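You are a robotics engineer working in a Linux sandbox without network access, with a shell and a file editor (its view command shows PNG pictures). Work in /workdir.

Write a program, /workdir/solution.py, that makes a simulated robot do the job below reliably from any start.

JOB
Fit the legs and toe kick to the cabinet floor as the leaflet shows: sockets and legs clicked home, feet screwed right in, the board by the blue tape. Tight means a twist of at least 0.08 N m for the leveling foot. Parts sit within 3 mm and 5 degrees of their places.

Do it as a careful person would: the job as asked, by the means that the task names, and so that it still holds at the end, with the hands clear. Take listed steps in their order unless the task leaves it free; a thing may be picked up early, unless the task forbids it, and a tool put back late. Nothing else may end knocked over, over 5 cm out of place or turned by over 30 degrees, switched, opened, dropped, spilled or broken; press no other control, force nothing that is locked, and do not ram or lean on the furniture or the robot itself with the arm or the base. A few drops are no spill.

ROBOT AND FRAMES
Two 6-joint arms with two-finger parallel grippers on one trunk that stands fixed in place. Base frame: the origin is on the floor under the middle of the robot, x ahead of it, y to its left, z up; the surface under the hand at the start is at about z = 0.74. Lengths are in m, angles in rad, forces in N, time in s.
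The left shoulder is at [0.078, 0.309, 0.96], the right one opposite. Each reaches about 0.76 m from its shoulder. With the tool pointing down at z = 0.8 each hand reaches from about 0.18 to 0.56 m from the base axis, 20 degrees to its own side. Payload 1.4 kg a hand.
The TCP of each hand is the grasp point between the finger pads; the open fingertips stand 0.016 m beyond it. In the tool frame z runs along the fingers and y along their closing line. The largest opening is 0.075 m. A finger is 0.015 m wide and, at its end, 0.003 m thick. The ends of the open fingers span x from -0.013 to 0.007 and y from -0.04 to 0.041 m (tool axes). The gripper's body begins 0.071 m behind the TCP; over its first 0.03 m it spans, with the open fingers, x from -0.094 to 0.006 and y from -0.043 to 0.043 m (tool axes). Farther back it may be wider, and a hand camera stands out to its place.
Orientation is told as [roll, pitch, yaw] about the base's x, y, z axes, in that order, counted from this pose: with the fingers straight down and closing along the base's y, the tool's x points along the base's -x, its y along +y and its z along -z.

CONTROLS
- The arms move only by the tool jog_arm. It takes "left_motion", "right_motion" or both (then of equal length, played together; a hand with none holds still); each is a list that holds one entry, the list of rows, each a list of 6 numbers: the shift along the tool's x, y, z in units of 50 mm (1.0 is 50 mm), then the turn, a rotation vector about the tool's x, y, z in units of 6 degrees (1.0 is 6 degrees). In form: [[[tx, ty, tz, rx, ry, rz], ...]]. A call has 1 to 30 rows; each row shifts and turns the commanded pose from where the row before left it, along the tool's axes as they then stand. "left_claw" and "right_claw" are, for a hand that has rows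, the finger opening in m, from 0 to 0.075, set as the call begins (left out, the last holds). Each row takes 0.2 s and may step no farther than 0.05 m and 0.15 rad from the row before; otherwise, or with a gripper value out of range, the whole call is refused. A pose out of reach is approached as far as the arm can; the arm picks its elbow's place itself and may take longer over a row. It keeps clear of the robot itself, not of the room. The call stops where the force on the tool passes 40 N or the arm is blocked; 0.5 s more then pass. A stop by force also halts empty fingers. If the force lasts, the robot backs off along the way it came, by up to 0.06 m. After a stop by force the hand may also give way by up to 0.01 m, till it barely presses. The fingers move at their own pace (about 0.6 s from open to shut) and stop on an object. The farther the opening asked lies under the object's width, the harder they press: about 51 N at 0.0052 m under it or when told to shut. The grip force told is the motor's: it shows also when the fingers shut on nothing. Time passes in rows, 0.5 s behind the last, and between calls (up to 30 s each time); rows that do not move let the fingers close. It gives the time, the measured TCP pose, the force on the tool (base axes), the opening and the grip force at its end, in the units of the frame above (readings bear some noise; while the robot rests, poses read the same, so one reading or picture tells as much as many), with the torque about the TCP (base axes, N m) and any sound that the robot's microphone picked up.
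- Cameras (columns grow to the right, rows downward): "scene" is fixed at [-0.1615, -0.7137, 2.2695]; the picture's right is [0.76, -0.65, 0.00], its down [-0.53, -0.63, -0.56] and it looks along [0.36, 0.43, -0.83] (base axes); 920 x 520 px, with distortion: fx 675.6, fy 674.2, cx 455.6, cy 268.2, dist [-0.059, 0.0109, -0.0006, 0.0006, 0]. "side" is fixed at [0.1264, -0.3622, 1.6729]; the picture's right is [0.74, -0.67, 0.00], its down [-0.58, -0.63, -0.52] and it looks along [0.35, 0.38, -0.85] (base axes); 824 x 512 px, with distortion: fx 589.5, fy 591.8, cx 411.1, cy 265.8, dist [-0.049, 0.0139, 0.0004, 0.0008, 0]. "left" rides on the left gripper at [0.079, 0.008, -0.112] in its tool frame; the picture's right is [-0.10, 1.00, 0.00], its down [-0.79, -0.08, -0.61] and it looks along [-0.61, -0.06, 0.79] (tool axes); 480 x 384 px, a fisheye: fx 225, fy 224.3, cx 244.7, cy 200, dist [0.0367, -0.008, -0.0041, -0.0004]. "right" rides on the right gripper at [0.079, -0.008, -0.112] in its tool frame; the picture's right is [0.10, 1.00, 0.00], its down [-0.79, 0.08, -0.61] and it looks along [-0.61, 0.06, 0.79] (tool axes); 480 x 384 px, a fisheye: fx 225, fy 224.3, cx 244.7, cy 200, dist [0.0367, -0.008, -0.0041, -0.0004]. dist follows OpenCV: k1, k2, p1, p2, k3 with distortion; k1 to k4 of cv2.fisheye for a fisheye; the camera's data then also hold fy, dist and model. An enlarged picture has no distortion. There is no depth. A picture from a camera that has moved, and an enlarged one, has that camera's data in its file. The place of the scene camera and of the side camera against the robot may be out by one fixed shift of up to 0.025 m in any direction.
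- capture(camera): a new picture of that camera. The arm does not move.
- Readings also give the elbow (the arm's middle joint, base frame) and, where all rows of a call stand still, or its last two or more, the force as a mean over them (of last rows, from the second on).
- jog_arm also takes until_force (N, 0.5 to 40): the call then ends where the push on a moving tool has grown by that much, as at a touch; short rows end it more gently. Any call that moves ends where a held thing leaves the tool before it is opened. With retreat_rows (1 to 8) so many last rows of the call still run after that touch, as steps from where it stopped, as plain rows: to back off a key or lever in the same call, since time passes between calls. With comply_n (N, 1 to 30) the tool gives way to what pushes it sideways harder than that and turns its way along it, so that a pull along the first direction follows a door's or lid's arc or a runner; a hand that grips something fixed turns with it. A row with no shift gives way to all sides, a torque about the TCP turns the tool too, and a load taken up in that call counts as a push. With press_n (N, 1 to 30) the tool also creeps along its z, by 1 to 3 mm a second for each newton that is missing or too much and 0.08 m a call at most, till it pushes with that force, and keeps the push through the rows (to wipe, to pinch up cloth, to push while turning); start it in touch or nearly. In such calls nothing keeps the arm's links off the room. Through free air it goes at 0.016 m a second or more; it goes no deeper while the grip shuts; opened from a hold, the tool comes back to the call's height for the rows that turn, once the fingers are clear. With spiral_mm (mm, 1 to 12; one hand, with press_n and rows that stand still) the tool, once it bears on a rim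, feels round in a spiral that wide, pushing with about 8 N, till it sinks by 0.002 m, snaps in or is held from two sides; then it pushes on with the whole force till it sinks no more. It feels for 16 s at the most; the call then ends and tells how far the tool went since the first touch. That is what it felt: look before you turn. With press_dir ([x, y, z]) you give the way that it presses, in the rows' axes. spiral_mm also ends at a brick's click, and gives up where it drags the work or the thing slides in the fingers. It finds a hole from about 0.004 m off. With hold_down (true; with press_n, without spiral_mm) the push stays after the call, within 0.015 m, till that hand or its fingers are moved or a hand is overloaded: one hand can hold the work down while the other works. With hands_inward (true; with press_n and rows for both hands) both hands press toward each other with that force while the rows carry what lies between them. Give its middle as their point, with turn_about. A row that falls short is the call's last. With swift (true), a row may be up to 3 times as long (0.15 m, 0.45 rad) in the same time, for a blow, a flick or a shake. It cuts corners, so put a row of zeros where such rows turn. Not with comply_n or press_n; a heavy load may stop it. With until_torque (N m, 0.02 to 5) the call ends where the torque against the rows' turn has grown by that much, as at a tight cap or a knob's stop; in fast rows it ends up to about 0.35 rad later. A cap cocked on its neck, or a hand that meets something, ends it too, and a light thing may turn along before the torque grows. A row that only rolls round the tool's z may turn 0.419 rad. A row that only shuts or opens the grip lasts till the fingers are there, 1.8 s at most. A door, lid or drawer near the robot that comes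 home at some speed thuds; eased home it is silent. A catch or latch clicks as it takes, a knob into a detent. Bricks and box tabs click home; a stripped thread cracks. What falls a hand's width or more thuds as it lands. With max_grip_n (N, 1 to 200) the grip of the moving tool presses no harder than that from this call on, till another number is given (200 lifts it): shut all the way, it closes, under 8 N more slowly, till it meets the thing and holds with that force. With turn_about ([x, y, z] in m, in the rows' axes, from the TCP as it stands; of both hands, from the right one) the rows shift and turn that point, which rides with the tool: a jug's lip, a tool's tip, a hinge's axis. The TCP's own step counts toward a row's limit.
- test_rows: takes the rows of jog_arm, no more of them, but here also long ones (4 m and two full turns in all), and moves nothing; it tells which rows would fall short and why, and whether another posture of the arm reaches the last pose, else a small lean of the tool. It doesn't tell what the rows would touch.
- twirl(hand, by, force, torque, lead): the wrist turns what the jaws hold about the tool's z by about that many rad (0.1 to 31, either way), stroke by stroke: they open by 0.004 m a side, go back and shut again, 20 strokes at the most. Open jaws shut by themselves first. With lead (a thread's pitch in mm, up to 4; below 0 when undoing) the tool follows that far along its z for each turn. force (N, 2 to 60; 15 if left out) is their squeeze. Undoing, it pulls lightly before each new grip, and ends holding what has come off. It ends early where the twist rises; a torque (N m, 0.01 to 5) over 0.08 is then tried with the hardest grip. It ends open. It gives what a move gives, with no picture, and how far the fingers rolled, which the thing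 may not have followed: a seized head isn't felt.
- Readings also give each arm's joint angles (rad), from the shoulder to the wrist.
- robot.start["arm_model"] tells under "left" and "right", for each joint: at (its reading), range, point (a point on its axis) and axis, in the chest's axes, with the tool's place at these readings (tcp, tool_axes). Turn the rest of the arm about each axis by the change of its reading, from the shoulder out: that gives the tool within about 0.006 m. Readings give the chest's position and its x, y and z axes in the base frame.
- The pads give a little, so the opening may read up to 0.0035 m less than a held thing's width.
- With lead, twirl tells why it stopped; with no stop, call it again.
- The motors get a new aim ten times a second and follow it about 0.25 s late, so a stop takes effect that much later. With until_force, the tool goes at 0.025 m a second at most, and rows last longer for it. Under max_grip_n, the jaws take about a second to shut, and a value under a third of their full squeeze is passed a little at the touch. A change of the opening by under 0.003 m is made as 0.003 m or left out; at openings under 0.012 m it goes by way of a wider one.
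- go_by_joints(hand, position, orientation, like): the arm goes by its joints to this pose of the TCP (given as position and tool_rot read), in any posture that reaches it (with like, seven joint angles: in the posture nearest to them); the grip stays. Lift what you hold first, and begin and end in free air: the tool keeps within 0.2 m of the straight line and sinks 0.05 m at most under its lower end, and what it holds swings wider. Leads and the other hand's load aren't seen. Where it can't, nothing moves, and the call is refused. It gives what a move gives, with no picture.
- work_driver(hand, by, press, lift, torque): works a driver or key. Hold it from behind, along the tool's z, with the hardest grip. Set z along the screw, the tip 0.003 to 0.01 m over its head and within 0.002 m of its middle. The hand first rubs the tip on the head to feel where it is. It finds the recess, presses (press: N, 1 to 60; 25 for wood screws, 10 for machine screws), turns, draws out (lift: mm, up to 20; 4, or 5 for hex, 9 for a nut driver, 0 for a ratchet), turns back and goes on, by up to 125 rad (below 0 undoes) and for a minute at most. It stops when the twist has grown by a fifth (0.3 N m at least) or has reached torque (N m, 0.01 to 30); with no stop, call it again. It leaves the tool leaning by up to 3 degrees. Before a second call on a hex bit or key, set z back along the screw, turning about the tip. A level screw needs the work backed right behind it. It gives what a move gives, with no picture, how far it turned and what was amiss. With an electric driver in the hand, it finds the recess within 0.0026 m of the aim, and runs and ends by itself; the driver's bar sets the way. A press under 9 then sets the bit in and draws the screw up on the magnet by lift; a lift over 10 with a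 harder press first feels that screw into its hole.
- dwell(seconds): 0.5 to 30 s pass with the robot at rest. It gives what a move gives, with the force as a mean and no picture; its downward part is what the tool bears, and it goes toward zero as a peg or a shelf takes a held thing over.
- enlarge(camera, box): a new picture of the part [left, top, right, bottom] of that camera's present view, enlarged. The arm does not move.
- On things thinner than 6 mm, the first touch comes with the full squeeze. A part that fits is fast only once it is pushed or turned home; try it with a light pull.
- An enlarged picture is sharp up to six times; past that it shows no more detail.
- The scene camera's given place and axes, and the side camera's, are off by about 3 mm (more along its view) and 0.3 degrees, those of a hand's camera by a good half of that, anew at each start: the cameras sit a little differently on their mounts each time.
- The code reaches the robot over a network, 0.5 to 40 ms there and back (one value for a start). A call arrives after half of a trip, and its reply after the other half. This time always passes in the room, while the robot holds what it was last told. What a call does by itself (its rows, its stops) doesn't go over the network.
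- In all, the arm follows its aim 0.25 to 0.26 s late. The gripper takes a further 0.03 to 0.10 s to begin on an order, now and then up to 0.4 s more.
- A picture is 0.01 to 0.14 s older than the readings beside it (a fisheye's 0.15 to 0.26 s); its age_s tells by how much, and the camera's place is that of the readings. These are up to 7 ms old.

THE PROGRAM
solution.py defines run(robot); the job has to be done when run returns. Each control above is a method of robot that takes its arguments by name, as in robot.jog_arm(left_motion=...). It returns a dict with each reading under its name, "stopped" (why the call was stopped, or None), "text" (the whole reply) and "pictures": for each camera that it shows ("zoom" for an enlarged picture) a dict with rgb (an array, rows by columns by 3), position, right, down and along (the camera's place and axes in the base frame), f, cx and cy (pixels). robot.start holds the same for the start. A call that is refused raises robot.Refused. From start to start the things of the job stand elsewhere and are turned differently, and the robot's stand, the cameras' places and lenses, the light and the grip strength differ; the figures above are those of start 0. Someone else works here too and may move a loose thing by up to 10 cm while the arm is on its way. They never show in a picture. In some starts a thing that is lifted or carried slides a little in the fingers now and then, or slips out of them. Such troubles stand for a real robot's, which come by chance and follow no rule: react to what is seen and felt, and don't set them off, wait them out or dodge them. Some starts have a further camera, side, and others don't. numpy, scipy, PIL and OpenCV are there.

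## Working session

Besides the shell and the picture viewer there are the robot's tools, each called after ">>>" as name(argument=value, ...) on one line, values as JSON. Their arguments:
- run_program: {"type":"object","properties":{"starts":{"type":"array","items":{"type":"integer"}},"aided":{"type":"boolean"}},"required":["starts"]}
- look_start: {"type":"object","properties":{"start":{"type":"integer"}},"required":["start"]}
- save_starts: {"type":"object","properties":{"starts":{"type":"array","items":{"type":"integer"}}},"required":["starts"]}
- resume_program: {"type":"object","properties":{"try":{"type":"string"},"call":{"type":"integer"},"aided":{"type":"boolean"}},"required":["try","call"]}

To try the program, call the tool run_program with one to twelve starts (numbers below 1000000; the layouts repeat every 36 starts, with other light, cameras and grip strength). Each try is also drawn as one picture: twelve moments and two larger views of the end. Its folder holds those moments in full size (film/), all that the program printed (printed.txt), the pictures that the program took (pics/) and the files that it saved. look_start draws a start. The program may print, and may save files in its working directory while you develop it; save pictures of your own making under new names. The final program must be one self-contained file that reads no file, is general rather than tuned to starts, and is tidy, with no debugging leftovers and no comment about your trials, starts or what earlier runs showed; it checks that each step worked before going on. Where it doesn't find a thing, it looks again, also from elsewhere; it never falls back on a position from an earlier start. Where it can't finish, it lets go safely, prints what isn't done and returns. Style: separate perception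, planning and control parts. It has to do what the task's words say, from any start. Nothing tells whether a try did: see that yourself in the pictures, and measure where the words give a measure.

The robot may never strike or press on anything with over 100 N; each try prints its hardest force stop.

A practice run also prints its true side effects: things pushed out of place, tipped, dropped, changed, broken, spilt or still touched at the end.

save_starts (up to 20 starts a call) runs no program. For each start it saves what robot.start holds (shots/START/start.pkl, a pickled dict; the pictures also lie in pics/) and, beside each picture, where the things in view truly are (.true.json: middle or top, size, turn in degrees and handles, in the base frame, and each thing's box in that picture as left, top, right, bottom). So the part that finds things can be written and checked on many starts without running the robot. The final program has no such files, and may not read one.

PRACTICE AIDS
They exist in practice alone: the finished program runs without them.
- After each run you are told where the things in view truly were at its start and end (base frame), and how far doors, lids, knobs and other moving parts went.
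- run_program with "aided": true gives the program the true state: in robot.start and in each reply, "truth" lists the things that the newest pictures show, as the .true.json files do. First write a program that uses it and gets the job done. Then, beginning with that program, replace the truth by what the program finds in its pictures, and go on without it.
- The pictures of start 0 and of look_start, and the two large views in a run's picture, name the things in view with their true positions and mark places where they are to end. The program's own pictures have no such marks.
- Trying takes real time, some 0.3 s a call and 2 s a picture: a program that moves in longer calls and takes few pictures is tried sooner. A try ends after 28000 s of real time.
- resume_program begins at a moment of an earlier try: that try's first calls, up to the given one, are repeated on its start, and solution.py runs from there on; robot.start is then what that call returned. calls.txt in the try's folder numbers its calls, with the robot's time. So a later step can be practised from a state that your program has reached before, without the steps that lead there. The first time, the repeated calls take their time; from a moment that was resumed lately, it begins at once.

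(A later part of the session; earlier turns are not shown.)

```bash
cd /workdir && cat src/b_see.py
```

```text
# ======================================================================================
# Perception
# ======================================================================================


def picture_pose(picture):
    """The pose of a picture's camera, as the robot reads it."""
    pose = shift(*picture["position"])
    pose[:3, :3] = Rotation.from_matrix(np.c_[picture["right"], picture["down"], picture["along"]]).as_matrix()
    return pose


class View:
    """A picture from a hand camera; mount is the camera's pose in the tool frame."""

    def __init__(self, picture, linkage, mount, opening):
        self.linkage, self.mount = linkage, mount
        self.joints = linkage.backward(picture_pose(picture) @ inverse(mount))
        self.rgb = np.asarray(picture["rgb"], np.float32)
        self.log = np.log(self.rgb + 10)
        self.focal = np.array([picture["f"], picture.get("fy") or picture["f"]])
        self.centre = np.array([picture["cx"], picture["cy"]])
        self.fisheye = picture["dist"] if picture.get("model") == "fisheye" else None
        self.size = np.array(self.rgb.shape[1::-1])
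        self.update_pose()
        self.open = self._open_pixels(opening)

    def update_pose(self):
        self.pose = self.linkage.camera_pose(self.joints, self.mount)
        self.eye = place_of(self.pose)

    def _bent(self, angle):
        return angle * np.polyval([*self.fisheye[::-1], 1.0], angle ** 2)

    def pixels_of(self, local):
        if self.fisheye is None:
            return self.centre + self.focal * local[..., :2] / np.maximum(local[..., 2:], 1e-3)
        off_axis = np.hypot(local[..., 0], local[..., 1]) + 1e-12
        angle = np.minimum(np.arctan2(off_axis, local[..., 2]), 1.5)
        return self.centre + self.focal * local[..., :2] * (self._bent(angle) / off_axis)[..., None]

    def project(self, points):
        return self.pixels_of((points - self.eye) @ self.pose[:3, :3])

    def on_plane(self, pixels, height):
        """Where the rays of these pixels meet a level plane."""
        flat = (np.asarray(pixels, float) - self.centre) / self.focal
        if self.fisheye is not None:
            angles = np.linspace(0, 1.5, 150)
            flat = unit(flat) * np.tan(np.interp(np.linalg.norm(flat, axis=-1, keepdims=True), self._bent(angles), angles))
        rays = np.concatenate([flat, np.ones_like(flat[..., :1])], -1) @ self.pose[:3, :3].T
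        return self.eye + rays * (height - self.eye[2]) / np.minimum(rays[..., 2:], -1e-3)

    def scale(self, point):
        """Pixels per metre at a point."""
        return self.focal[0] / np.linalg.norm(point - self.eye)

    def fill(self, mask, pixels, value):
        hull = cv2.convexHull(np.clip(pixels, -4000, 4000).round().astype(np.int32))
        cv2.fillConvexPoly(mask, hull, value)

    def _open_pixels(self, opening):
        """Mask of the pixels that show neither the robot's hand nor the rim of the lens."""
        mask = np.zeros(self.rgb.shape[:2], np.uint8)
        mask[3:-3, 3:-3] = 1
        if self.fisheye is not None:
            mask &= cv2.circle(np.zeros_like(mask), tuple(int(c) for c in self.centre), int(1.1 * self.focal[0]), 1, -1)
        bodies = [HAND_BODY.corners()]
        for side, outline in itertools.product((-1, 1), (FINGER[:4], FINGER[2:6], FINGER[4:])):
            x, z, thickness = outline.T
            bodies.append(np.vstack([np.c_[x, side * (opening / 2 + out), z] for out in (0 * x, thickness)]))
        for corners in bodies:
            padded = (corners[:, None] + 2.5 * MM * np.vstack([np.eye(3), -np.eye(3)])).reshape(-1, 3)
            spans = (corners[:, None] + corners[None]).reshape(-1, 3) / 2
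            self.fill(mask, self.pixels_of(apply(inverse(self.mount), np.vstack([padded, spans]))), 0)
        return mask.astype(np.float32)

    def shows(self, points, others=(), tint=None):
        """Which points are in the picture, not hidden by the hand or the others, and not seen against that tint."""
        seen = sample(self.open, self.project(points)) > 0.5
        rays = points - self.eye
        for thing in others:
            if np.linalg.norm(np.cross(unit(rays), thing.middle - self.eye), axis=1).min(initial=1) < 1.1 * thing.shape.radius:
                entry = thing.shape.entry(apply(inverse(thing.pose), self.eye), rays @ thing.pose[:3, :3], -1 * MM)
                seen &= entry > (9.0 if np.array_equal(thing.shape.tint, tint) else 0.985)
        return seen

    def cover(self, mask, thing, value):
        for solid in thing.shape.solids:
            self.fill(mask, self.project(apply(thing.pose, solid.corners())), value)


def sample(image, pixels):
    """Image values at an array of pixel places; zero outside the image."""
    grid = pixels.reshape(-1, pixels.shape[-2] if pixels.ndim > 1 else 1, 2).astype(np.float32)
    if grid.size == 0:
        return np.zeros(pixels.shape[:-1] + image.shape[2:])
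    return cv2.remap(image, grid, None, cv2.INTER_LINEAR).reshape(pixels.shape[:-1] + image.shape[2:])


class Outline:
    """The edges of a shape that a view should show, and how they move in it when the shape moves."""

    def __init__(self, view, shape, pose, others=()):
        eye = apply(inverse(pose), view.eye)
        edges = np.vstack([shape.edges] + [self._flanks(solid, eye, shape.spacing) for solid in shape.solids if solid.round])
        rays = edges[:, :3] - eye
        seen = np.ones(len(edges), bool) if shape.flat else shape.entry(eye, rays, 0.3 * MM) > 1
        seen &= np.linalg.norm(np.cross(edges[:, 3:], unit(rays)), axis=1) > 0.2
        self.expected = np.count_nonzero(seen)
        seen &= view.shows(apply(pose, edges[:, :3]), others, shape.tint)
        edges, rays = edges[seen], rays[seen]
        across = np.cross(edges[:, 3:], UP) if shape.flat else unit(np.cross(edges[:, 3:], rays))
        if shape.flat:
            self.border = np.ones(len(edges), bool)
        else:
            ahead, behind = (np.isfinite(shape.entry(eye, rays + side * 1.2 * MM * across)) for side in (1, -1))
            self.border = ahead != behind
            across[ahead & ~behind] *= -1
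        self.view, self.shape = view, shape
        self.points, self.tangents, self.across = edges[:, :3], edges[:, 3:], across
        self.move_to(pose)

    @staticmethod
    def _flanks(solid, eye, spacing):
        """The two lines along which the sight grazes a cylinder."""
        radius, (bottom, top) = solid.half[0] / MM, (solid.middle[2] + np.array([-1, 1]) * solid.half[2]) / MM
        spread = np.arccos(min(1.0, solid.half[0] / (np.hypot(*eye[:2]) + 1e-9)))
        feet = [radius * np.array([np.cos(a), np.sin(a)]) for a in np.arctan2(eye[1], eye[0]) + np.array([-spread, spread])]
        return np.vstack([line((*foot, bottom), (*foot, top), spacing) for foot in feet])[:None if spread > 0.2 else 0]

    def move_to(self, pose):
        """Project the edges anew; flow tells how their pixels follow a twist about the shape's middle."""
        points, rotation = apply(pose, self.points), pose[:3, :3]
        self.pixels = self.view.project(points)
        slope = np.stack([self.view.project(points + 1e-5 * axis) - self.pixels for axis in np.eye(3)], -1) / 1e-5
        tangents = unit(np.einsum("nij,nj->ni", slope, self.tangents @ rotation.T))
        self.normals = tangents[:, ::-1] * [1, -1]
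        self.normals *= np.sign(np.einsum("ni,nij,nj->n", self.normals, slope, self.across @ rotation.T))[:, None]
        levers = points - apply(pose, self.shape.middle)
        self.flow = np.concatenate([slope, np.cross(levers[:, None], slope)], -1)
        self.normal_flow = np.einsum("ni,nij->nj", self.normals, self.flow)


@dataclass
class Sighting:
    pose: np.ndarray
    covariance: np.ndarray
    match: float  # share of the edges in view, or of the border alone, that the picture bears out
    detail: float  # that share of all those edges
    in_view: float  # share of the edges that nothing hides

    def good(self, match=0.55, in_view=0.25):
        return self.match >= match and self.in_view >= in_view


def doubt(millimetres, degrees, frame=np.eye(4)):
    """Covariance of a twist from its standard deviations along and about a frame's axes."""
    axes = np.kron(np.eye(2), frame[:3, :3])
    sizes = np.r_[np.broadcast_to(millimetres, 3) * MM, np.broadcast_to(degrees, 3) * DEG]
    return axes @ np.diag(sizes ** 2) @ axes.T


def search(view, shape, pose, covariance, others=(), rounds=7, count=500):
    """Coarse pose: draw poses round the guess and close in on those whose border has the most contrast."""
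    outline = Outline(view, shape, pose, others)
    if np.count_nonzero(outline.border) < 10:
        return pose, 0.0
    random = np.random.default_rng(0)
    tinted = view.log @ shape.tint
    scale = view.scale(apply(pose, shape.middle))
    information, spread, total, best = inverse(covariance), 2.0 * covariance, np.zeros(6), 0.0
    for _ in range(rounds):
        used = np.flatnonzero(outline.border)
        used = used[::1 + len(used) // 160]
        twists = random.standard_normal((count, 6)) @ np.linalg.cholesky(spread).T
        twists[0] = 0
        reach = np.clip(0.7 * np.sqrt(np.mean((twists @ outline.normal_flow[used].T) ** 2)), 1.5, max(2.0, 1.6 * shape.spacing * MM * scale * (3 if shape.flat else 1)))
        image = cv2.blur(tinted, (2 * int(0.7 * reach) + 1,) * 2)
        pixels = outline.pixels[used] + (twists @ outline.flow[used].reshape(-1, 6).T).reshape(count, -1, 2)
        inner, outer = pixels - reach * outline.normals[used], pixels + reach * outline.normals[used]
        contrast = np.tanh(1.3 * (sample(image, inner) - sample(image, outer)))
        scores = (contrast * sample(view.open, inner) * sample(view.open, outer)).mean(1)
        order = np.argsort(0.004 * np.einsum("ni,ij,nj->n", twists + total, information, twists + total) - scores)
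        elite = twists[order[:count // 16]]
        step, best = elite[:len(elite) // 3].mean(0), scores[order[0]]
        spread = 1.3 * (elite - step).T @ (elite - step) / len(elite) + 0.04 * spread
        pose, total = moved(pose, step, apply(pose, shape.middle)), total + step
        outline.move_to(pose)
    return pose, float(best)


def find_edges(view, outline, reach):
    """Offset along each normal to the best edge within reach, and how clear that edge is."""
    steps = np.arange(-reach - 3, reach + 3.01, 0.5)
    colours = sample(view.rgb, outline.pixels[:, None] + steps[:, None] * outline.normals[:, None]) + 10
    light = colours ** 1.6
    slope = np.linalg.norm(gaussian_filter1d(light, 1.6, axis=1, order=1), axis=2)
    change = gaussian_filter1d(np.log(colours), 1.6, axis=1, order=1) * 5
    contrast = np.where(outline.border[:, None], -change @ outline.shape.tint, 1.2 * np.linalg.norm(change, axis=2))
    peaks = np.zeros(slope.shape, bool)
    peaks[:, 1:-1] = (slope[:, 1:-1] >= slope[:, :-2]) & (slope[:, 1:-1] > slope[:, 2:])
    merit = peaks * (np.abs(steps) <= reach) * np.clip(contrast, 0, 0.8) * (1 - 0.5 * (steps / reach) ** 2)
    rows, best = np.arange(len(merit)), np.clip(merit.argmax(1), 1, len(steps) - 2)
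    before, at, after = (slope[rows, best + k] for k in (-1, 0, 1))
    offsets = steps[best] + 0.25 * np.clip((before - after) / np.minimum(before - 2 * at + after, -1e-6), -1, 1)
    return offsets, np.clip((merit[rows, best] - 0.08) / 0.2, 0, 1)


def refine(view, shape, pose, guess, covariance, others=()):
    """Exact pose: fit the shape's edges to those of the picture, starting near them."""
    information = inverse(covariance)
    grain = max(0.6, 0.35 * MM * view.scale(apply(pose, shape.middle)))
    centred = shift(*shape.middle)
    for width in (4.0, 2.5, 1.6, 1.0, 1.0):
        outline = Outline(view, shape, pose, others)
        if np.count_nonzero(outline.border) < 10:
            return Sighting(guess, covariance, 0.0, 0.0, 0.0)
        offsets, clear = find_edges(view, outline, round(2 * width * grain) + 1)
        flow, strayed, twist = outline.normal_flow, twist_between(guess @ centred, pose @ centred), np.zeros(6)
        for _ in range(4):
            misses = offsets - flow @ twist
            weights = clear * np.where(outline.border, 1, 0.6) / (1 + (misses / (width * grain)) ** 2) ** 2 / grain ** 2
            normal = flow.T @ (flow * weights[:, None]) + information
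            twist = np.linalg.solve(normal, flow.T @ (weights * offsets) - information @ strayed)
        pose = moved(pose, twist, apply(pose, shape.middle))
    hits = (np.abs(offsets - flow @ twist) < 1.6 * grain) & (clear > 0.4)
    return Sighting(pose, inverse(normal), max(hits[outline.border].mean(), hits.mean()), hits.mean(), len(hits) / outline.expected)


def locate(view, shape, guess, covariance, others=()):
    """Where a thing is that should be near the guess."""
    starts = [search(view, shape, guess, covariance, others)[0], guess]
    sightings = [refine(view, shape, starts[0], guess, covariance, others)]
    if sightings[0].match < 0.85:
        starts[0] = search(view, shape, guess, 2 * covariance, others, rounds=9, count=1200)[0]
        sightings += [refine(view, shape, start, guess, covariance, others) for start in starts]
    return max(sightings, key=lambda sighting: (sighting.match + sighting.detail) * min(sighting.in_view, 0.5) ** 0.3)


def carried(lever):
    """The matrix that takes a twist about one point to the same twist about a point that lies the lever away."""
    matrix = np.eye(6)
    matrix[:3, 3:] = np.cross(np.eye(3), lever).T
    return matrix


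def pivot_doubt(lever, millimetres, degrees):
    """Covariance of a thing's twist when it may shift, and turn about a pivot from which it lies the lever away."""
    return carried(lever) @ doubt(millimetres, degrees) @ carried(lever).T


def camera_doubt(view, point, millimetres, degrees):
    """Covariance of a thing's seeming twist about a point, when the camera's own pose is in doubt."""
    return pivot_doubt(point - view.eye, millimetres, degrees)


def from_above(view, image, xs, ys, height):
    """The image laid out on a level grid, and the mask of the cells that the view shows."""
    pixels = view.project(np.stack(np.broadcast_arrays(xs[None], ys[:, None], height), -1))
    return sample(image, pixels), sample(view.open, pixels)


def guess_panel(view, count=4):
    """The likeliest poses of a bright oblong with a blue strip on it."""
    cell = 6 * MM
    xs, ys = np.arange(-0.05, 0.95, cell), np.arange(-0.6, 0.8, cell)
    log, shown = from_above(view, view.log, xs, ys, PANEL_Z)
    bright, blue = log[..., 2], log[..., 2] - log[..., 0]
    bright = np.tanh(3 * (bright - np.percentile(bright[shown > 0], 95) + 0.4)) * shown
    blue = np.tanh(3 * np.maximum(blue - np.median(blue[bright > 0.5]) - 0.2, 0)) * shown
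    grid = np.stack(np.meshgrid(*[np.arange(-48, 49) * cell] * 2, [0.0]), -1)[:, :, 0]
    found = []
    for yaw in np.arange(0, 360, 4) * DEG:
        x, y, _ = np.moveaxis(apply(turn("z", -yaw), grid), -1, 0) / MM
        outside = np.maximum(np.abs(x) - 205, np.abs(y) - 135)
        strip = (np.abs(x) < 100) & (np.abs(y - 86) < 16)
        inner, outer = (outside < 0) & (outside > -36), (outside > 0) & (outside < 36)
        score = (cv2.filter2D(bright.astype(np.float32), -1, (inner / inner.sum() - outer / outer.sum()).astype(np.float32))
                 + cv2.filter2D(blue.astype(np.float32), -1, (strip / strip.sum()).astype(np.float32)))
        row, column = np.unravel_index(score.argmax(), score.shape)
        found.append((score.max(), shift(xs[column], ys[row], PANEL_Z) @ turn("z", yaw)))
    return [pose for _, pose in sorted(found, key=lambda item: -item[0])[:3 * count:3]]


def blobs(view, shape, middle, span, known):
    """Places within span of the middle where something of a shape's colour stands out, the clearest first."""
    cell, height = 4 * MM, TABLE_Z + 22 * MM
    xs, ys = (np.arange(centre - span, centre + span, cell) for centre in middle[:2])
    unknown = np.ones(view.open.shape, np.uint8)
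    for thing in known:
        view.cover(unknown, thing, 0)
    tinted, shown = from_above(view, view.log @ shape.tint, xs, ys, height)
    weight = shown * from_above(view, cv2.erode(unknown, np.ones((5, 5))).astype(np.float32), xs, ys, height)[0]

    def mean(size):
        return cv2.GaussianBlur(tinted * weight, (0, 0), size / cell) / (cv2.GaussianBlur(weight, (0, 0), size / cell) + 0.05)

    response = (mean(13 * MM) - mean(45 * MM)) * cv2.GaussianBlur(weight, (0, 0), 8 * MM / cell)
    rows, columns = np.nonzero((response > 0.2) & (response == cv2.dilate(response, np.ones((9, 9)))))
    order = np.argsort(-response[rows, columns])
    return [np.array([xs[column], ys[row], height]) for row, column in zip(rows[order], columns[order])]


def identify(view, shapes, spot, support, others):
    """Which of the shapes rests near the spot, and how; None if none of them does."""
    found = []
    for shape in shapes:
        for tilt in shape.tilts:
            count = 1 if shape.round and abs(np.sin(tilt)) < 0.1 else 8
            unsure = camera_doubt(view, spot, 3, 0.6) + doubt((12, 12, 1), (1.5, 1.5, 18))
            guesses = [shape.resting(spot, support, tilt, k * (1 if shape is LEG else 2) * np.pi / count) for k in range(count)]
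            trials = [(*search(view, shape, guess, unsure, others, count=300 + 600 // count), guess) for guess in guesses]
            for pose, score, guess in sorted(trials, key=lambda trial: -trial[1])[:2]:
                if score > 0.35:
                    guess = moved(guess, twist_between(guess, pose) * [1, 1, 0, 0, 0, 1])
                    sighting = refine(view, shape, pose, guess, camera_doubt(view, spot, 3, 0.6) + doubt((6, 6, 1), (2, 2, 10)), others)
                    if sighting.good(0.55, 0.55) and has_colour(view, shape, sighting.pose, others):
                        likely = 0.15 * (tilt == 0) - 0.1 * (tilt > 3)
                        found.append((sighting.match + 0.5 * sighting.detail + likely, Thing(shape, sighting.pose, shape is not LEG)))
    return max(found, key=lambda item: item[0])[1] if found else None


def has_colour(view, shape, pose, others):
    """Whether the inside of a shape's outline has that shape's colour."""
    outline = Outline(view, shape, pose, others)
    pixels, across = outline.pixels[outline.border], outline.normals[outline.border] * 2 * MM * view.scale(place_of(pose))
    inner, outer = sample(view.log, pixels - across), sample(view.log, pixels + across)
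    darker = np.median((outer - inner).mean(1))
    return np.median((inner - outer) @ shape.tint) > 0.35 and (shape is not FOOT or darker < 0.65)


def tell_ends(view, leg, others):
    """Settle which way round a leg is, if the view shows whether one of its ends is open."""
    upper = apply(inverse(leg.pose), view.eye)[2] > 40 * MM
    end = (leg.pose if upper else leg.pose @ LEG_FLIPPED) @ shift(0, 0, 80 * MM)
    bore = apply(end, np.vstack([circle(radius, 0, 12)[:, :3] for radius in (3, 6, 8.5)]))
    rim = apply(end, circle(13.3, 0, 24)[:, :3])
    if unit(view.eye - place_of(end)) @ end[:3, 2] > 0.25 and view.shows(np.vstack([bore, rim]), others).mean() > 0.9:
        grey = view.log.mean(2)
        depth = np.median(sample(grey, view.project(rim))) - np.percentile(sample(grey, view.project(bore)), 30)
        if depth > 0.3 or abs(depth) < 0.12:
            leg.pose = leg.pose if upper == (depth > 0.3) else leg.pose @ LEG_FLIPPED
            leg.ends_known = True


def find_channel(view, home, others):
    """The pose of a fitted clip that may be turned any way from its home; None if its channel is hidden."""
    others, trials = [*others, Thing(CLIP_RING, home)], []
    for guess in home @ turn("z", np.arange(0, 360, 20) * DEG):
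        unsure = pivot_doubt(guess[:3, :3] @ CLIP_CHANNEL.middle, 1.0, (0.3, 0.3, 8))
        pose, score = search(view, CLIP_CHANNEL, guess, unsure, others, rounds=5, count=160)
        trials.append(((score - 0.3) * np.count_nonzero(Outline(view, CLIP_CHANNEL, pose, others).border), pose, unsure))
    _, pose, unsure = max(trials, key=lambda trial: trial[0])
    sighting = refine(view, CLIP_CHANNEL, pose, pose, unsure, others)
    return home @ turn("z", yaw_of(inverse(home) @ sighting.pose)) if sighting.good(0.6, 0.3) else None


def calibrate(panel_pose, looks):
    """Fit the arms' errors and the panel's pose to (view, sighting of the panel) pairs; returns that pose."""
    linkages = list(dict.fromkeys(view.linkage for view, _ in looks))
    seen = []
    for view, sighting in looks:
        lever = carried(place_of(sighting.pose) - place_of(view.linkage.true_pose(view.joints)))
        play = lever @ view.linkage.jacobian(view.joints) * 0.15 * DEG
        weight = inverse(np.linalg.cholesky(4 * sighting.covariance + play @ play.T + doubt(0.5, 0.05)))
        seen.append((view, inverse(view.pose) @ sighting.pose, weight))

    def panel_at(values):
        return shift(values[0], values[1], 0) @ level(panel_pose, PANEL_Z) @ turn("z", values[2])

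    def misses(values):
        for linkage, errors in zip(linkages, values[3:].reshape(len(linkages), -1)):
            linkage.errors = errors * Linkage.ERROR_SIZE
        return np.concatenate([values[3:]] + [
            weight @ twist_between(panel_at(values), view.linkage.camera_pose(view.joints, view.mount) @ local)
            for view, local, weight in seen])

    start = np.concatenate([np.zeros(3)] + [linkage.errors / Linkage.ERROR_SIZE for linkage in linkages])
    best = least_squares(misses, start, loss="soft_l1", f_scale=2.0, x_scale="jac", max_nfev=25).x
    misses(best)
    for (view, sighting), (_, local, _) in zip(looks, seen):
        view.update_pose()
        sighting.pose = view.pose @ local
    return panel_at(best)


def find_rack(panel, sockets):
    """The pose of the strip in which the sockets stand: along the line that most of them are on, beside the panel."""
    spots = [apply(inverse(panel.pose), thing.middle)[:2] for thing in sockets if lean_of(thing.pose) < 0.1]
    best = 0, None
    for first, second in itertools.permutations([spot for spot in spots if abs(spot[0]) < 0.3], 2):
        along = unit(second - first)
        votes = sum(abs((spot - first) @ [along[1], -along[0]]) < 4 * MM for spot in spots)
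        if along[1] > np.cos(9 * DEG) and votes > best[0]:
            middle = first + along * (25 * MM - first[1])
            best = votes, level(panel.pose @ shift(*middle) @ turn("z", -np.arcsin(along[0])), TABLE_Z)
    return best[1]
```

```bash
cd /workdir && cat src/c_plan.py
```

```text
# ======================================================================================
# Planning
# ======================================================================================

SLACK = 0.08  # joint travel kept in reserve
HOVER = 30 * MM  # height from which a part is approached


def grasp_pose(height, pitch, depth, spin=0.0):
    """The tool's pose in a part's frame when the pads touch it at that height, depth past the TCP."""
    return turn("z", spin) @ shift(0, 0, height) @ turn("y", -pitch) @ FINGERS_DOWN @ shift(1 * MM, 0, -depth)


class Grasps:
    """The ways to hold a shape. poses[hold, spin] is the tool's pose in the shape's frame.

    A hold fixes the band that is gripped and the pitch of the fingers against the shape's axis. A band is given by
    its height, its width, the depth of the pads' touch (all in millimetres) and an extra cost. A round shape may be
    taken and set down at any spin about its axis; for another, the spin is part of the hold.
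    """

    def __init__(self, shape, bands, pitches):
        holds = list(itertools.product(bands, pitches))
        poses = np.array([grasp_pose(height * MM, pitch * DEG, depth * MM, SPINS) for (height, _, depth, _), pitch in holds])
        widths, costs = np.array([(width * MM, extra) for (_, width, _, extra), _ in holds]).T
        if not shape.round:
            poses, costs, widths = poses.reshape(-1, 1, 4, 4), costs.repeat(len(SPINS)), widths.repeat(len(SPINS))
        free = []
        for pose, width in zip(poses[:, 0], widths):
            balls = hand_balls(width + 6 * MM)
            free.append((shape.distance(apply(pose, balls[:, :3])) - balls[:, 3]).min() > 1.5 * MM)
        self.poses, self.costs, self.widths = poses[free], costs[free], widths[free]


SPINS = np.arange(0, 360, 15) * DEG
PITCHES = [-50, -40, -30, -20, -10, 0, 10, 20, 28, 36, 44, 50, 55, 59, 64]
SIDEWAYS = [-135, -120, -105, -90, -75, -60, 70, 80, 90, 105, 120, 130, 140, 150]
GRASPS = {
    SOCKET: Grasps(SOCKET, [(33, 42, 6, 0), (36, 42, 9, 0.3), (16, 54, 10, 5)], PITCHES + SIDEWAYS + [180]),
    FOOT: Grasps(FOOT, [(31.5, 50.5, 5, 0), (33, 50.5, 11, 1.5), (12, 22, 10, 5)], PITCHES + SIDEWAYS + [180]),
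    LEG: Grasps(LEG, [(66, 32, 7, 0), (54, 32, 7, 0.1), (36, 32, 7, 0.3)], PITCHES + SIDEWAYS),
    CLIP: Grasps(CLIP, [(14, 51, 7, 0), (15, 51, 11, 1.5)], PITCHES),
}
STAGES = [(x, y) for x in (-100, -50, 0, 50, 100) for y in (-85, -20, 45)] + [(-165, 0), (165, 0)]
WIDE_STAGES = [(-60, -45), (60, -45), (-60, 35), (60, 35)]
BORES = {CLIP: (21.5 * MM, 18 * MM), SOCKET: (16.4 * MM, 43 * MM), FOOT: (15.7 * MM, 38 * MM), LEG: (11.5 * MM, 80 * MM)}
HANDLING = 4.0  # cost of setting a part down and taking it again


def squared(thing):
    """The pose of a thing; a round one that is not upright is spun so that its y axis is level."""
    axis = thing.pose[:3, 2]
    if not thing.shape.round or abs(axis[2]) > 0.97:
        return thing.pose
    return shift(*place_of(thing.pose)) @ turn("z", np.arctan2(axis[1], axis[0])) @ turn("y", np.arccos(axis[2]))


def spun_like(pose, model):
    """The pose, spun about its z axis to come as near as it can to the model's orientation."""
    result = moved(model, np.r_[0, 0, 0, turn_between(model[:3, 2], pose[:3, 2])])
    result[:3, 3] = place_of(pose)
    return result


@dataclass
class Load:
    """A thing in the hand, with its pose in the tool frame."""
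    thing: Thing
    seat: np.ndarray
    width: float


@dataclass
class Move:
    """One hand takes a thing by a grasp and brings it to the goal: its home, or else a stage on the way."""
    cost: float
    arm: object
    thing: Thing
    grasp: np.ndarray
    width: float
    goal: np.ndarray
    final: bool


def opening_for(width, tight=False):
    return min(WIDEST, width + (10 if tight else 20) * MM)


PARKED = np.array([-1.0, -0.15, 1.8, 1.25, np.pi / 2, 0.0])


def link_balls(linkage, joints):
    """Centres and radii of balls along the forearm and the wrist."""
    places = linkage.joint_places(joints)
    shares = np.array([(1, 0, 0), (0.75, 0.25, 0), (0.5, 0.5, 0), (0.25, 0.75, 0), (0, 1, 0), (0, 0, 1)])
    return shares @ places, np.full(len(shares), 42 * MM)


class Planner:
    def __init__(self, world, arms):
        self.world, self.arms = world, arms
        self.random = np.random.default_rng(1)

    def clearance(self, arm, joints, opening, without=(), load=None, limit=40 * MM, alone=False):
        """For each row of joints, the least gap between the arm, with its load, and everything else.

        If it is to work alone, the other arm is thought to be parked.
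        """
        tools = arm.linkage.true_pose(joints)
        balls = hand_balls(opening)
        balls[len(FINGER_BALLS) * 2:, 3] += 4 * MM
        if load:
            edges = load.thing.shape.edges[:, :3]
            balls = np.vstack([balls, np.pad(apply(load.seat, edges[::1 + len(edges) // 150]), ((0, 0), (0, 1)))])
        links, link_radii = link_balls(arm.linkage, joints)
        points = np.concatenate([apply(tools, balls[:, :3]), links], 1)
        radii = np.broadcast_to(np.r_[balls[:, 3], link_radii], points.shape[:2])
        gaps = np.minimum(points[..., 2] - radii - self.world.ground, limit)
        low, high = points.min((0, 1)), points.max((0, 1))
        for thing in self.world.things(without):
            corners = apply(thing.pose, thing.shape.corners)
            start, end = corners.min(0) - limit - 45 * MM, corners.max(0) + limit + 45 * MM
            if (start < high).all() and (end > low).all():
                near = ((points > start) & (points < end)).all(-1)
                gap = thing.shape.distance(apply(inverse(thing.pose), points[near])) - radii[near]
                gaps[near] = np.minimum(gaps[near], gap)
        gaps = gaps.min(1)
        hand = slice(2 * len(FINGER_BALLS) - 1, -len(link_radii))
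        for other in self.arms:
            joints_now = joints if other is arm else (PARKED if alone and not other.load else other.joints)[None]
            elbow, base = other.linkage.joint_places(joints_now)[:, :1], other.linkage.base
            bodies = base - [0, 0, 0.05] + np.linspace(0, 1, 5)[:, None] * (elbow - base + [0, 0, 0.05])
            if other is not arm:
                other_hand = apply(other.linkage.true_pose(joints_now), np.vstack([BODY_BALLS[[1, 10, 12, 14, 19], :3], np.zeros(3)]))
                bodies = np.concatenate([bodies, link_balls(other.linkage, joints_now)[0], other_hand], 1)
            mine = hand if other is arm else slice(hand.start, None)
            distances = np.linalg.norm(points[:, mine, None] - bodies[:, None], axis=-1) - radii[:, mine, None]
            gaps = np.minimum(gaps, distances.min((1, 2)) - 50 * MM)
        return gaps

    def pose_costs(self, arm, tools, opening, rise, without=()):
        """Cost of having the tool at each pose and going straight up from it; infinite where that can't be."""
        joints = arm.linkage.read_joints(np.stack([tools, shift(0, 0, rise / 2) @ tools, shift(0, 0, rise) @ tools]))
        room = arm.linkage.slack(joints).min(0)
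        costs, able = np.full(room.shape, np.inf), (room > SLACK) & (tools[..., 2, 2] < -0.3)
        if able.any():
            joints = joints[:, able]
            gaps = self.clearance(arm, joints.reshape(-1, 6), opening, without, limit=12 * MM, alone=True).reshape(3, -1).min(0)
            stretch = np.maximum(0.6 - (joints[..., 2].min(0) - Linkage.BEND), 0)
            awkward = (6 * np.maximum(0.35 - room[able], 0) ** 2 + 5 * stretch ** 2 + 0.1 * joints[0, :, 5] ** 2
                       + 0.5 * (joints[0, :, 4] - np.pi / 2) ** 2 + (np.arccos(-tools[able][:, 2, 2].clip(-1, 1)) / (40 * DEG)) ** 2)
            costs[able] = np.where(gaps > 1.5 * MM, awkward + ((12 * MM - gaps) / (6 * MM)) ** 2, np.inf)
        return costs

    def roomy_costs(self, arm, tools, width, rise, without=()):
        """Costs of tool poses round a thing of that width, and the opening that goes with each."""
        costs = np.array([self.pose_costs(arm, tools, opening_for(width, tight), rise, without) + 1.5 * tight for tight in (0, 1)])
        return costs.min(0), np.where(costs.argmin(0), opening_for(width, True), opening_for(width))

    def grasp_costs(self, arm, thing, pose, rise, tight=False):
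        """Cost of each hold and spin on the thing, were it at the pose."""
        grasps = GRASPS[thing.shape]
        costs = np.full(grasps.poses.shape[:2], np.inf)
        for width in np.unique(grasps.widths):
            rows = grasps.widths == width
            tools = pose @ grasps.poses[rows]
            costs[rows] = (self.roomy_costs(arm, tools, width, rise, [thing])[0] if tight else
                           self.pose_costs(arm, tools, opening_for(width), rise, [thing]))
        return costs

    def stages(self, thing, lying=False):
        """Free poses on the panel in which a part can be set down."""
        shape, poses = thing.shape, []
        tilts = [tilt for tilt in shape.tilts if 1 < tilt < 2] if lying else [0.0]
        yaws = np.arange(0, 360, 30 if lying else 360 if shape.round else 45) * DEG
        for spot, tilt, yaw in itertools.product(WIDE_STAGES if lying else STAGES, tilts, yaws):
            pose = shape.resting(apply(self.world.panel.pose, np.r_[spot, 0] * MM), PANEL_Z, tilt, yaw)
            points = apply(pose, shape.corners)
            if all(other.shape.distance(apply(inverse(other.pose), points)).min() > 20 * MM
                   for other in self.world.things([thing, self.world.panel])):
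                poses.append(pose)
        return poses

    def next_move(self, things, home, shuffle=0.0):
        """The first move on the cheapest way of one of the things to the home pose, by up to three stages; None if there is none.

        Costs are shaken by the shuffle, so that another way is tried after a setback.
        """
        grasps, sample_part = GRASPS[things[0].shape], things[0]

        def table(thing, pose, rise, tight=False):
            costs = np.array([self.grasp_costs(arm, thing, pose, rise, tight) for arm in self.arms])
            return costs + shuffle * (self.random.random(costs.shape) + self.random.random(costs.shape[:2] + (1,)))

        takes = np.array([table(thing, squared(thing), HOVER, True) for thing in things]) + grasps.costs[:, None]
        goals = [home]
        puts = [table(sample_part, home, DEPTH[sample_part.shape] + 20 * MM, True).min(-1)]
        ahead = [1.5 * puts[0]]
        for lying in (False, True):
            if (takes.min(-1)[:, None] + ahead).min() < HANDLING * (1.5 + lying):
                break
            stages = self.stages(sample_part, lying)
            goals += stages
            puts += [table(sample_part, pose, HOVER).min(-1) + lying for pose in stages]
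            ahead = np.array([1.5 * puts[0]] + [np.inf + put for put in puts[1:]])
            for _ in range(3):
                onward = (np.array(puts) + grasps.costs + ahead.min(0)).min((1, 2))
                ahead[1:] = (np.array(puts) + HANDLING + onward[:, None, None])[1:]
        totals = takes + np.min(ahead, 0)[..., None]
        if np.isinf(totals.min()):
            return None
        which, side, hold, spin = np.unravel_index(totals.argmin(), totals.shape)
        goal = np.array(ahead)[:, side, hold].argmin()
        things[which].pose = squared(things[which])
        return Move(totals.min(), self.arms[side], things[which], grasps.poses[hold, spin], grasps.widths[hold], goals[goal], goal == 0)

    def spin_for(self, arm, goal, rise):
        """The goal pose of the arm's load, spun as suits the arm best, and the opening with which to let go there."""
        load = arm.load
        goals = goal @ turn("z", np.arange(0, 360, 5 if load.thing.shape.round else 360) * DEG)
        costs, openings = self.roomy_costs(arm, goals @ inverse(load.seat), load.width, rise)
        if np.isinf(costs.min()):
            raise Setback(f"the {load.thing.shape.name} sits awry in the hand")
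        return goals[costs.argmin()], openings[costs.argmin()]

    def resting_place(self, arm):
        """The stage on which the arm can best set its load down."""
        load, spins = arm.load, turn("z", SPINS if arm.load.thing.shape.round else np.zeros(1))
        for lying in (False, True):
            stages = self.stages(load.thing, lying)
            costs = [self.roomy_costs(arm, stage @ spins @ inverse(load.seat), load.width, 22 * MM)[0].min() for stage in stages]
            if np.isfinite(costs).any():
                return stages[np.argmin(costs)]
        raise Setback(f"there is no place to set the {load.thing.shape.name} down")

    def stroke(self, foot):
        """The arm, the grasp at the start and the angle of the longest clockwise stroke on a fitted foot."""
        step, best = 5 * DEG, (-np.inf,)
        spins = -np.arange(0, 4 * np.pi - 1e-6, step)
        for arm, pitch in itertools.product(self.arms, np.arange(-20, 41, 5) * DEG):
            grasps = grasp_pose(31.5 * MM, pitch, 5 * MM, spins[:len(spins) // 2])
            costs = np.tile(self.pose_costs(arm, foot.pose @ grasps, opening_for(50.5 * MM), 12 * MM, [foot]), 2)
            for first, count in itertools.product(range(len(grasps)), range(7, 38, 3)):
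                merit = 2.5 * np.log(count - 1) - costs[first:first + count].mean() - 0.5 * costs[first:first + count].max()
                if merit > best[0]:
                    best = merit, arm, grasps[first], (count - 1) * step
        if len(best) == 1:
            raise Setback("no hand can turn the foot")
        return best[1:]

    def rake(self, things):
        """A thing, an arm, the pose in which its shut fingers hook that thing, and the shift that draws it nearer."""
        best = (np.inf,)
        for thing, arm in itertools.product(things, self.arms):
            bearing = np.arctan2(*(thing.middle - arm.linkage.base)[1::-1])
            for heading in bearing + np.array([0, -15, 15, -30, 30]) * DEG:
                outward, axis = np.array([np.cos(heading), np.sin(heading), 0]), thing.pose[:3, 2]
                if abs(axis[2]) > 0.8 and thing.shape in BORES:
                    radius, height = BORES[thing.shape]
                    hooks = [apply(thing.pose, height * UP) - radius * outward]
                else:
                    across = unit(np.cross(axis, UP)) * np.sign(np.cross(axis, UP) @ outward)
                    hooks = [thing.middle + along * MM * axis + 16 * MM * unit(0.7 * across + UP) for along in (-25, 0, 25)]
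                tools = np.array([shift(*hook) @ turn("z", heading) @ turn("y", -pitch * DEG) @ FINGERS_DOWN
                                  @ shift(-6 * MM, 0, -5 * MM) @ turn("z", roll * DEG) for hook, pitch, roll in
                                  itertools.product(hooks, (40, 48, 54, 60, 66), (-90, -60, -30, 0, 30, 60, 90))])
                for length in (70 * MM, 50 * MM, 30 * MM):
                    draw = shift(*-length * outward)
                    points = np.vstack([apply(shift(*-share * length * outward) @ thing.pose, thing.shape.corners) for share in (0.5, 1)])
                    gap = min(other.shape.distance(apply(inverse(other.pose), points)).min() for other in self.world.things([thing]))
                    costs = (sum(self.pose_costs(arm, poses, 0.0, 25 * MM, [thing]) for poses in (tools, draw @ tools))
                             + 300 * max(8 * MM - gap, 0) - 30 * length + 4 * abs(heading - bearing) + self.random.random(len(tools)))
                    if costs.min() < best[0]:
                        best = costs.min(), thing, arm, tools[costs.argmin()], -length * outward
        if len(best) == 1:
            raise Setback(f"a {things[0].shape.name} is out of reach")
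        return best[1:]

    def board_move(self, board, home):
        """The board's move, and the skewed grasp with which it is first taken.

        Far out, the fingers can't stand parallel to the board: it is pinched askew and swings into line as it rises.
        """
        best, contact = (np.inf,), shift(0, 0, 70 * MM)
        skews, leans = np.arange(-36, 37, 4) * DEG, np.arange(-5, 5.1, 1) * DEG
        for arm, along, spin, pitch in itertools.product(self.arms, np.arange(-120, 121, 30) * MM, (0, np.pi), np.arange(-40, 61, 10) * DEG):
            grasp = shift(along, 0, 0) @ grasp_pose(70 * MM, pitch, 4 * MM, spin)
            puts = self.pose_costs(arm, home @ turn("x", leans) @ grasp, 30 * MM, DEPTH[BOARD] + 8 * MM, [board]) + (leans / (2.5 * DEG)) ** 2
            if np.isfinite(puts.min()):
                pinches = contact @ turn("x", skews) @ inverse(contact) @ grasp
                takes = self.pose_costs(arm, board.pose @ pinches, 60 * MM, 30 * MM, [board]) + (skews / (16 * DEG)) ** 2
                cost = puts.min() + takes.min() + (along / (50 * MM)) ** 2 + self.random.random() / 2
                if cost < best[0]:
                    goal = home @ turn("x", leans[puts.argmin()])
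                    best = cost, Move(cost, arm, board, grasp, 12 * MM, goal, True), pinches[takes.argmin()]
        if len(best) == 1:
            raise Setback("no way was found to bring the board to its place")
        return best[1:]

    @staticmethod
    def above(arm, tool, rise):
        """The tool's pose, raised by as much of the rise as the arm can."""
        poses = shift(0, 0, np.linspace(0, rise, 12)) @ tool
        slack = arm.linkage.slack(arm.linkage.read_joints(poses))
        return poses[np.flatnonzero(slack >= min(SLACK / 2, slack[0]))[-1]]

    def route(self, arm, goal, opening):
        """Joint angles along a free way from where the arm is to the goal's joint angles, with the gaps on it."""
        linkage, start = arm.linkage, arm.joints

        def lifted(joints, rise, pull):
            pose = linkage.forward(joints)
            inward = unit((linkage.base - place_of(pose)) * [1, 1, 0])
            for extra in np.arange(0, 0.13, 0.02):
                result = linkage.backward(shift(*(rise * UP + (pull + extra) * inward)) @ pose)
                if linkage.slack(result) > min(SLACK, linkage.slack(joints)):
                    return result
            return joints

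        def weigh(vias):
            corners = np.array([start, *vias, goal])
            way = np.vstack([np.linspace(a, b, 2 + int(np.abs(b - a).max() / 0.06 + 60 * np.linalg.norm(
                place_of(linkage.forward(a)) - place_of(linkage.forward(b)))), endpoint=False) for a, b in zip(corners, corners[1:])] + [goal])
            gaps = self.clearance(arm, way, opening, load=arm.load)
            steps = np.linalg.norm(twist_between(linkage.forward(way[:-1]), linkage.forward(way[1:])) * [1, 1, 1, 0.12, 0.12, 0.12], axis=1)
            tight = min(gaps[0] - 1.5 * MM, gaps[-1] - 1.5 * MM, 5 * MM) - gaps.min()
            return steps @ (1 + ((40 * MM - gaps[1:]) / (9 * MM)) ** 2) + (tight > 0) * (20 + 1000 * tight), way, gaps

        ways = [weigh([])]
        if ways[0][2].min() < 35 * MM:
            lifts = [(0.04, 0), (0.08, 0), (0.13, 0), (0.08, 0.06), (0.16, 0.1)]
            ends = [[lifted(joints, *lift) for lift in lifts] for joints in (start, goal)]
            ways += [weigh([a, b]) for a, b in zip(*ends)] + [weigh([a]) for a in ends[0][:3] + ends[1][:3]]
            for _ in range(60):
                if min(way[0] for way in ways) < 20:
                    break
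                a, b = (end[self.random.integers(len(lifts))] for end in ends)
                middle = np.clip((a + b) / 2 + self.random.normal(0, 0.35, 6), Linkage.LOW + SLACK, Linkage.HIGH - SLACK)
                ways.append(weigh([a, middle, b]))
        cost, way, gaps = min(ways, key=lambda way: way[0])
        if cost > 30:
            raise Setback(f"the {arm.side} arm has no free way")
        return way, gaps

    def viewpoint(self, arm, point, distance, bearing=0.0, slant=25 * DEG, roll=0.0, hiders=(), alone=True):
        """Joint angles from which the hand's camera shows the point clear of the fingers and of the hiders.

        The sight should run outward from the shoulder, turned by the bearing and slanted from the vertical.
        """
        outward = np.arctan2(*(point - arm.linkage.base)[1::-1])
        wishes = np.array([bearing, slant, roll, distance])
        offsets = np.array(list(itertools.product(np.arange(-60, 61, 15) * DEG, np.arange(-24, 49, 8) * DEG,
                                                  np.arange(-40, 41, 20) * DEG, distance * np.array([-0.3, -0.15, 0, 0.15, 0.3, 0.5]))))
        bearings, slants, rolls, distances = (wishes + offsets).T
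        cameras = (shift(*point) @ turn("z", outward + bearings) @ turn("y", -slants) @ FINGERS_DOWN @ turn("z", np.pi / 2 + rolls)
                   @ shift(0, 0, -distances) @ turn("x", -22 * DEG))
        joints = arm.linkage.read_joints(cameras @ inverse(arm.mount))
        costs = ((offsets / [45 * DEG, 20 * DEG, 40 * DEG, 0.25 * distance]) ** 2).sum(1)
        for thing in hiders:
            local = inverse(thing.pose)
            costs += 10 * (thing.shape.entry(apply(local, point), (place_of(cameras) - point) @ thing.pose[:3, :3], -10 * MM) < 1)
        able = np.flatnonzero(arm.linkage.slack(joints) > 1.5 * SLACK)
        able = able[np.argsort(costs[able])[:150]]
        if len(able):
            gaps = self.clearance(arm, joints[able], WIDEST, load=arm.load, alone=alone)
            if gaps.max() > 25 * MM:
                best = able[np.argmax(gaps > 25 * MM)]
                return costs[best], joints[best]
        return np.inf, None
```

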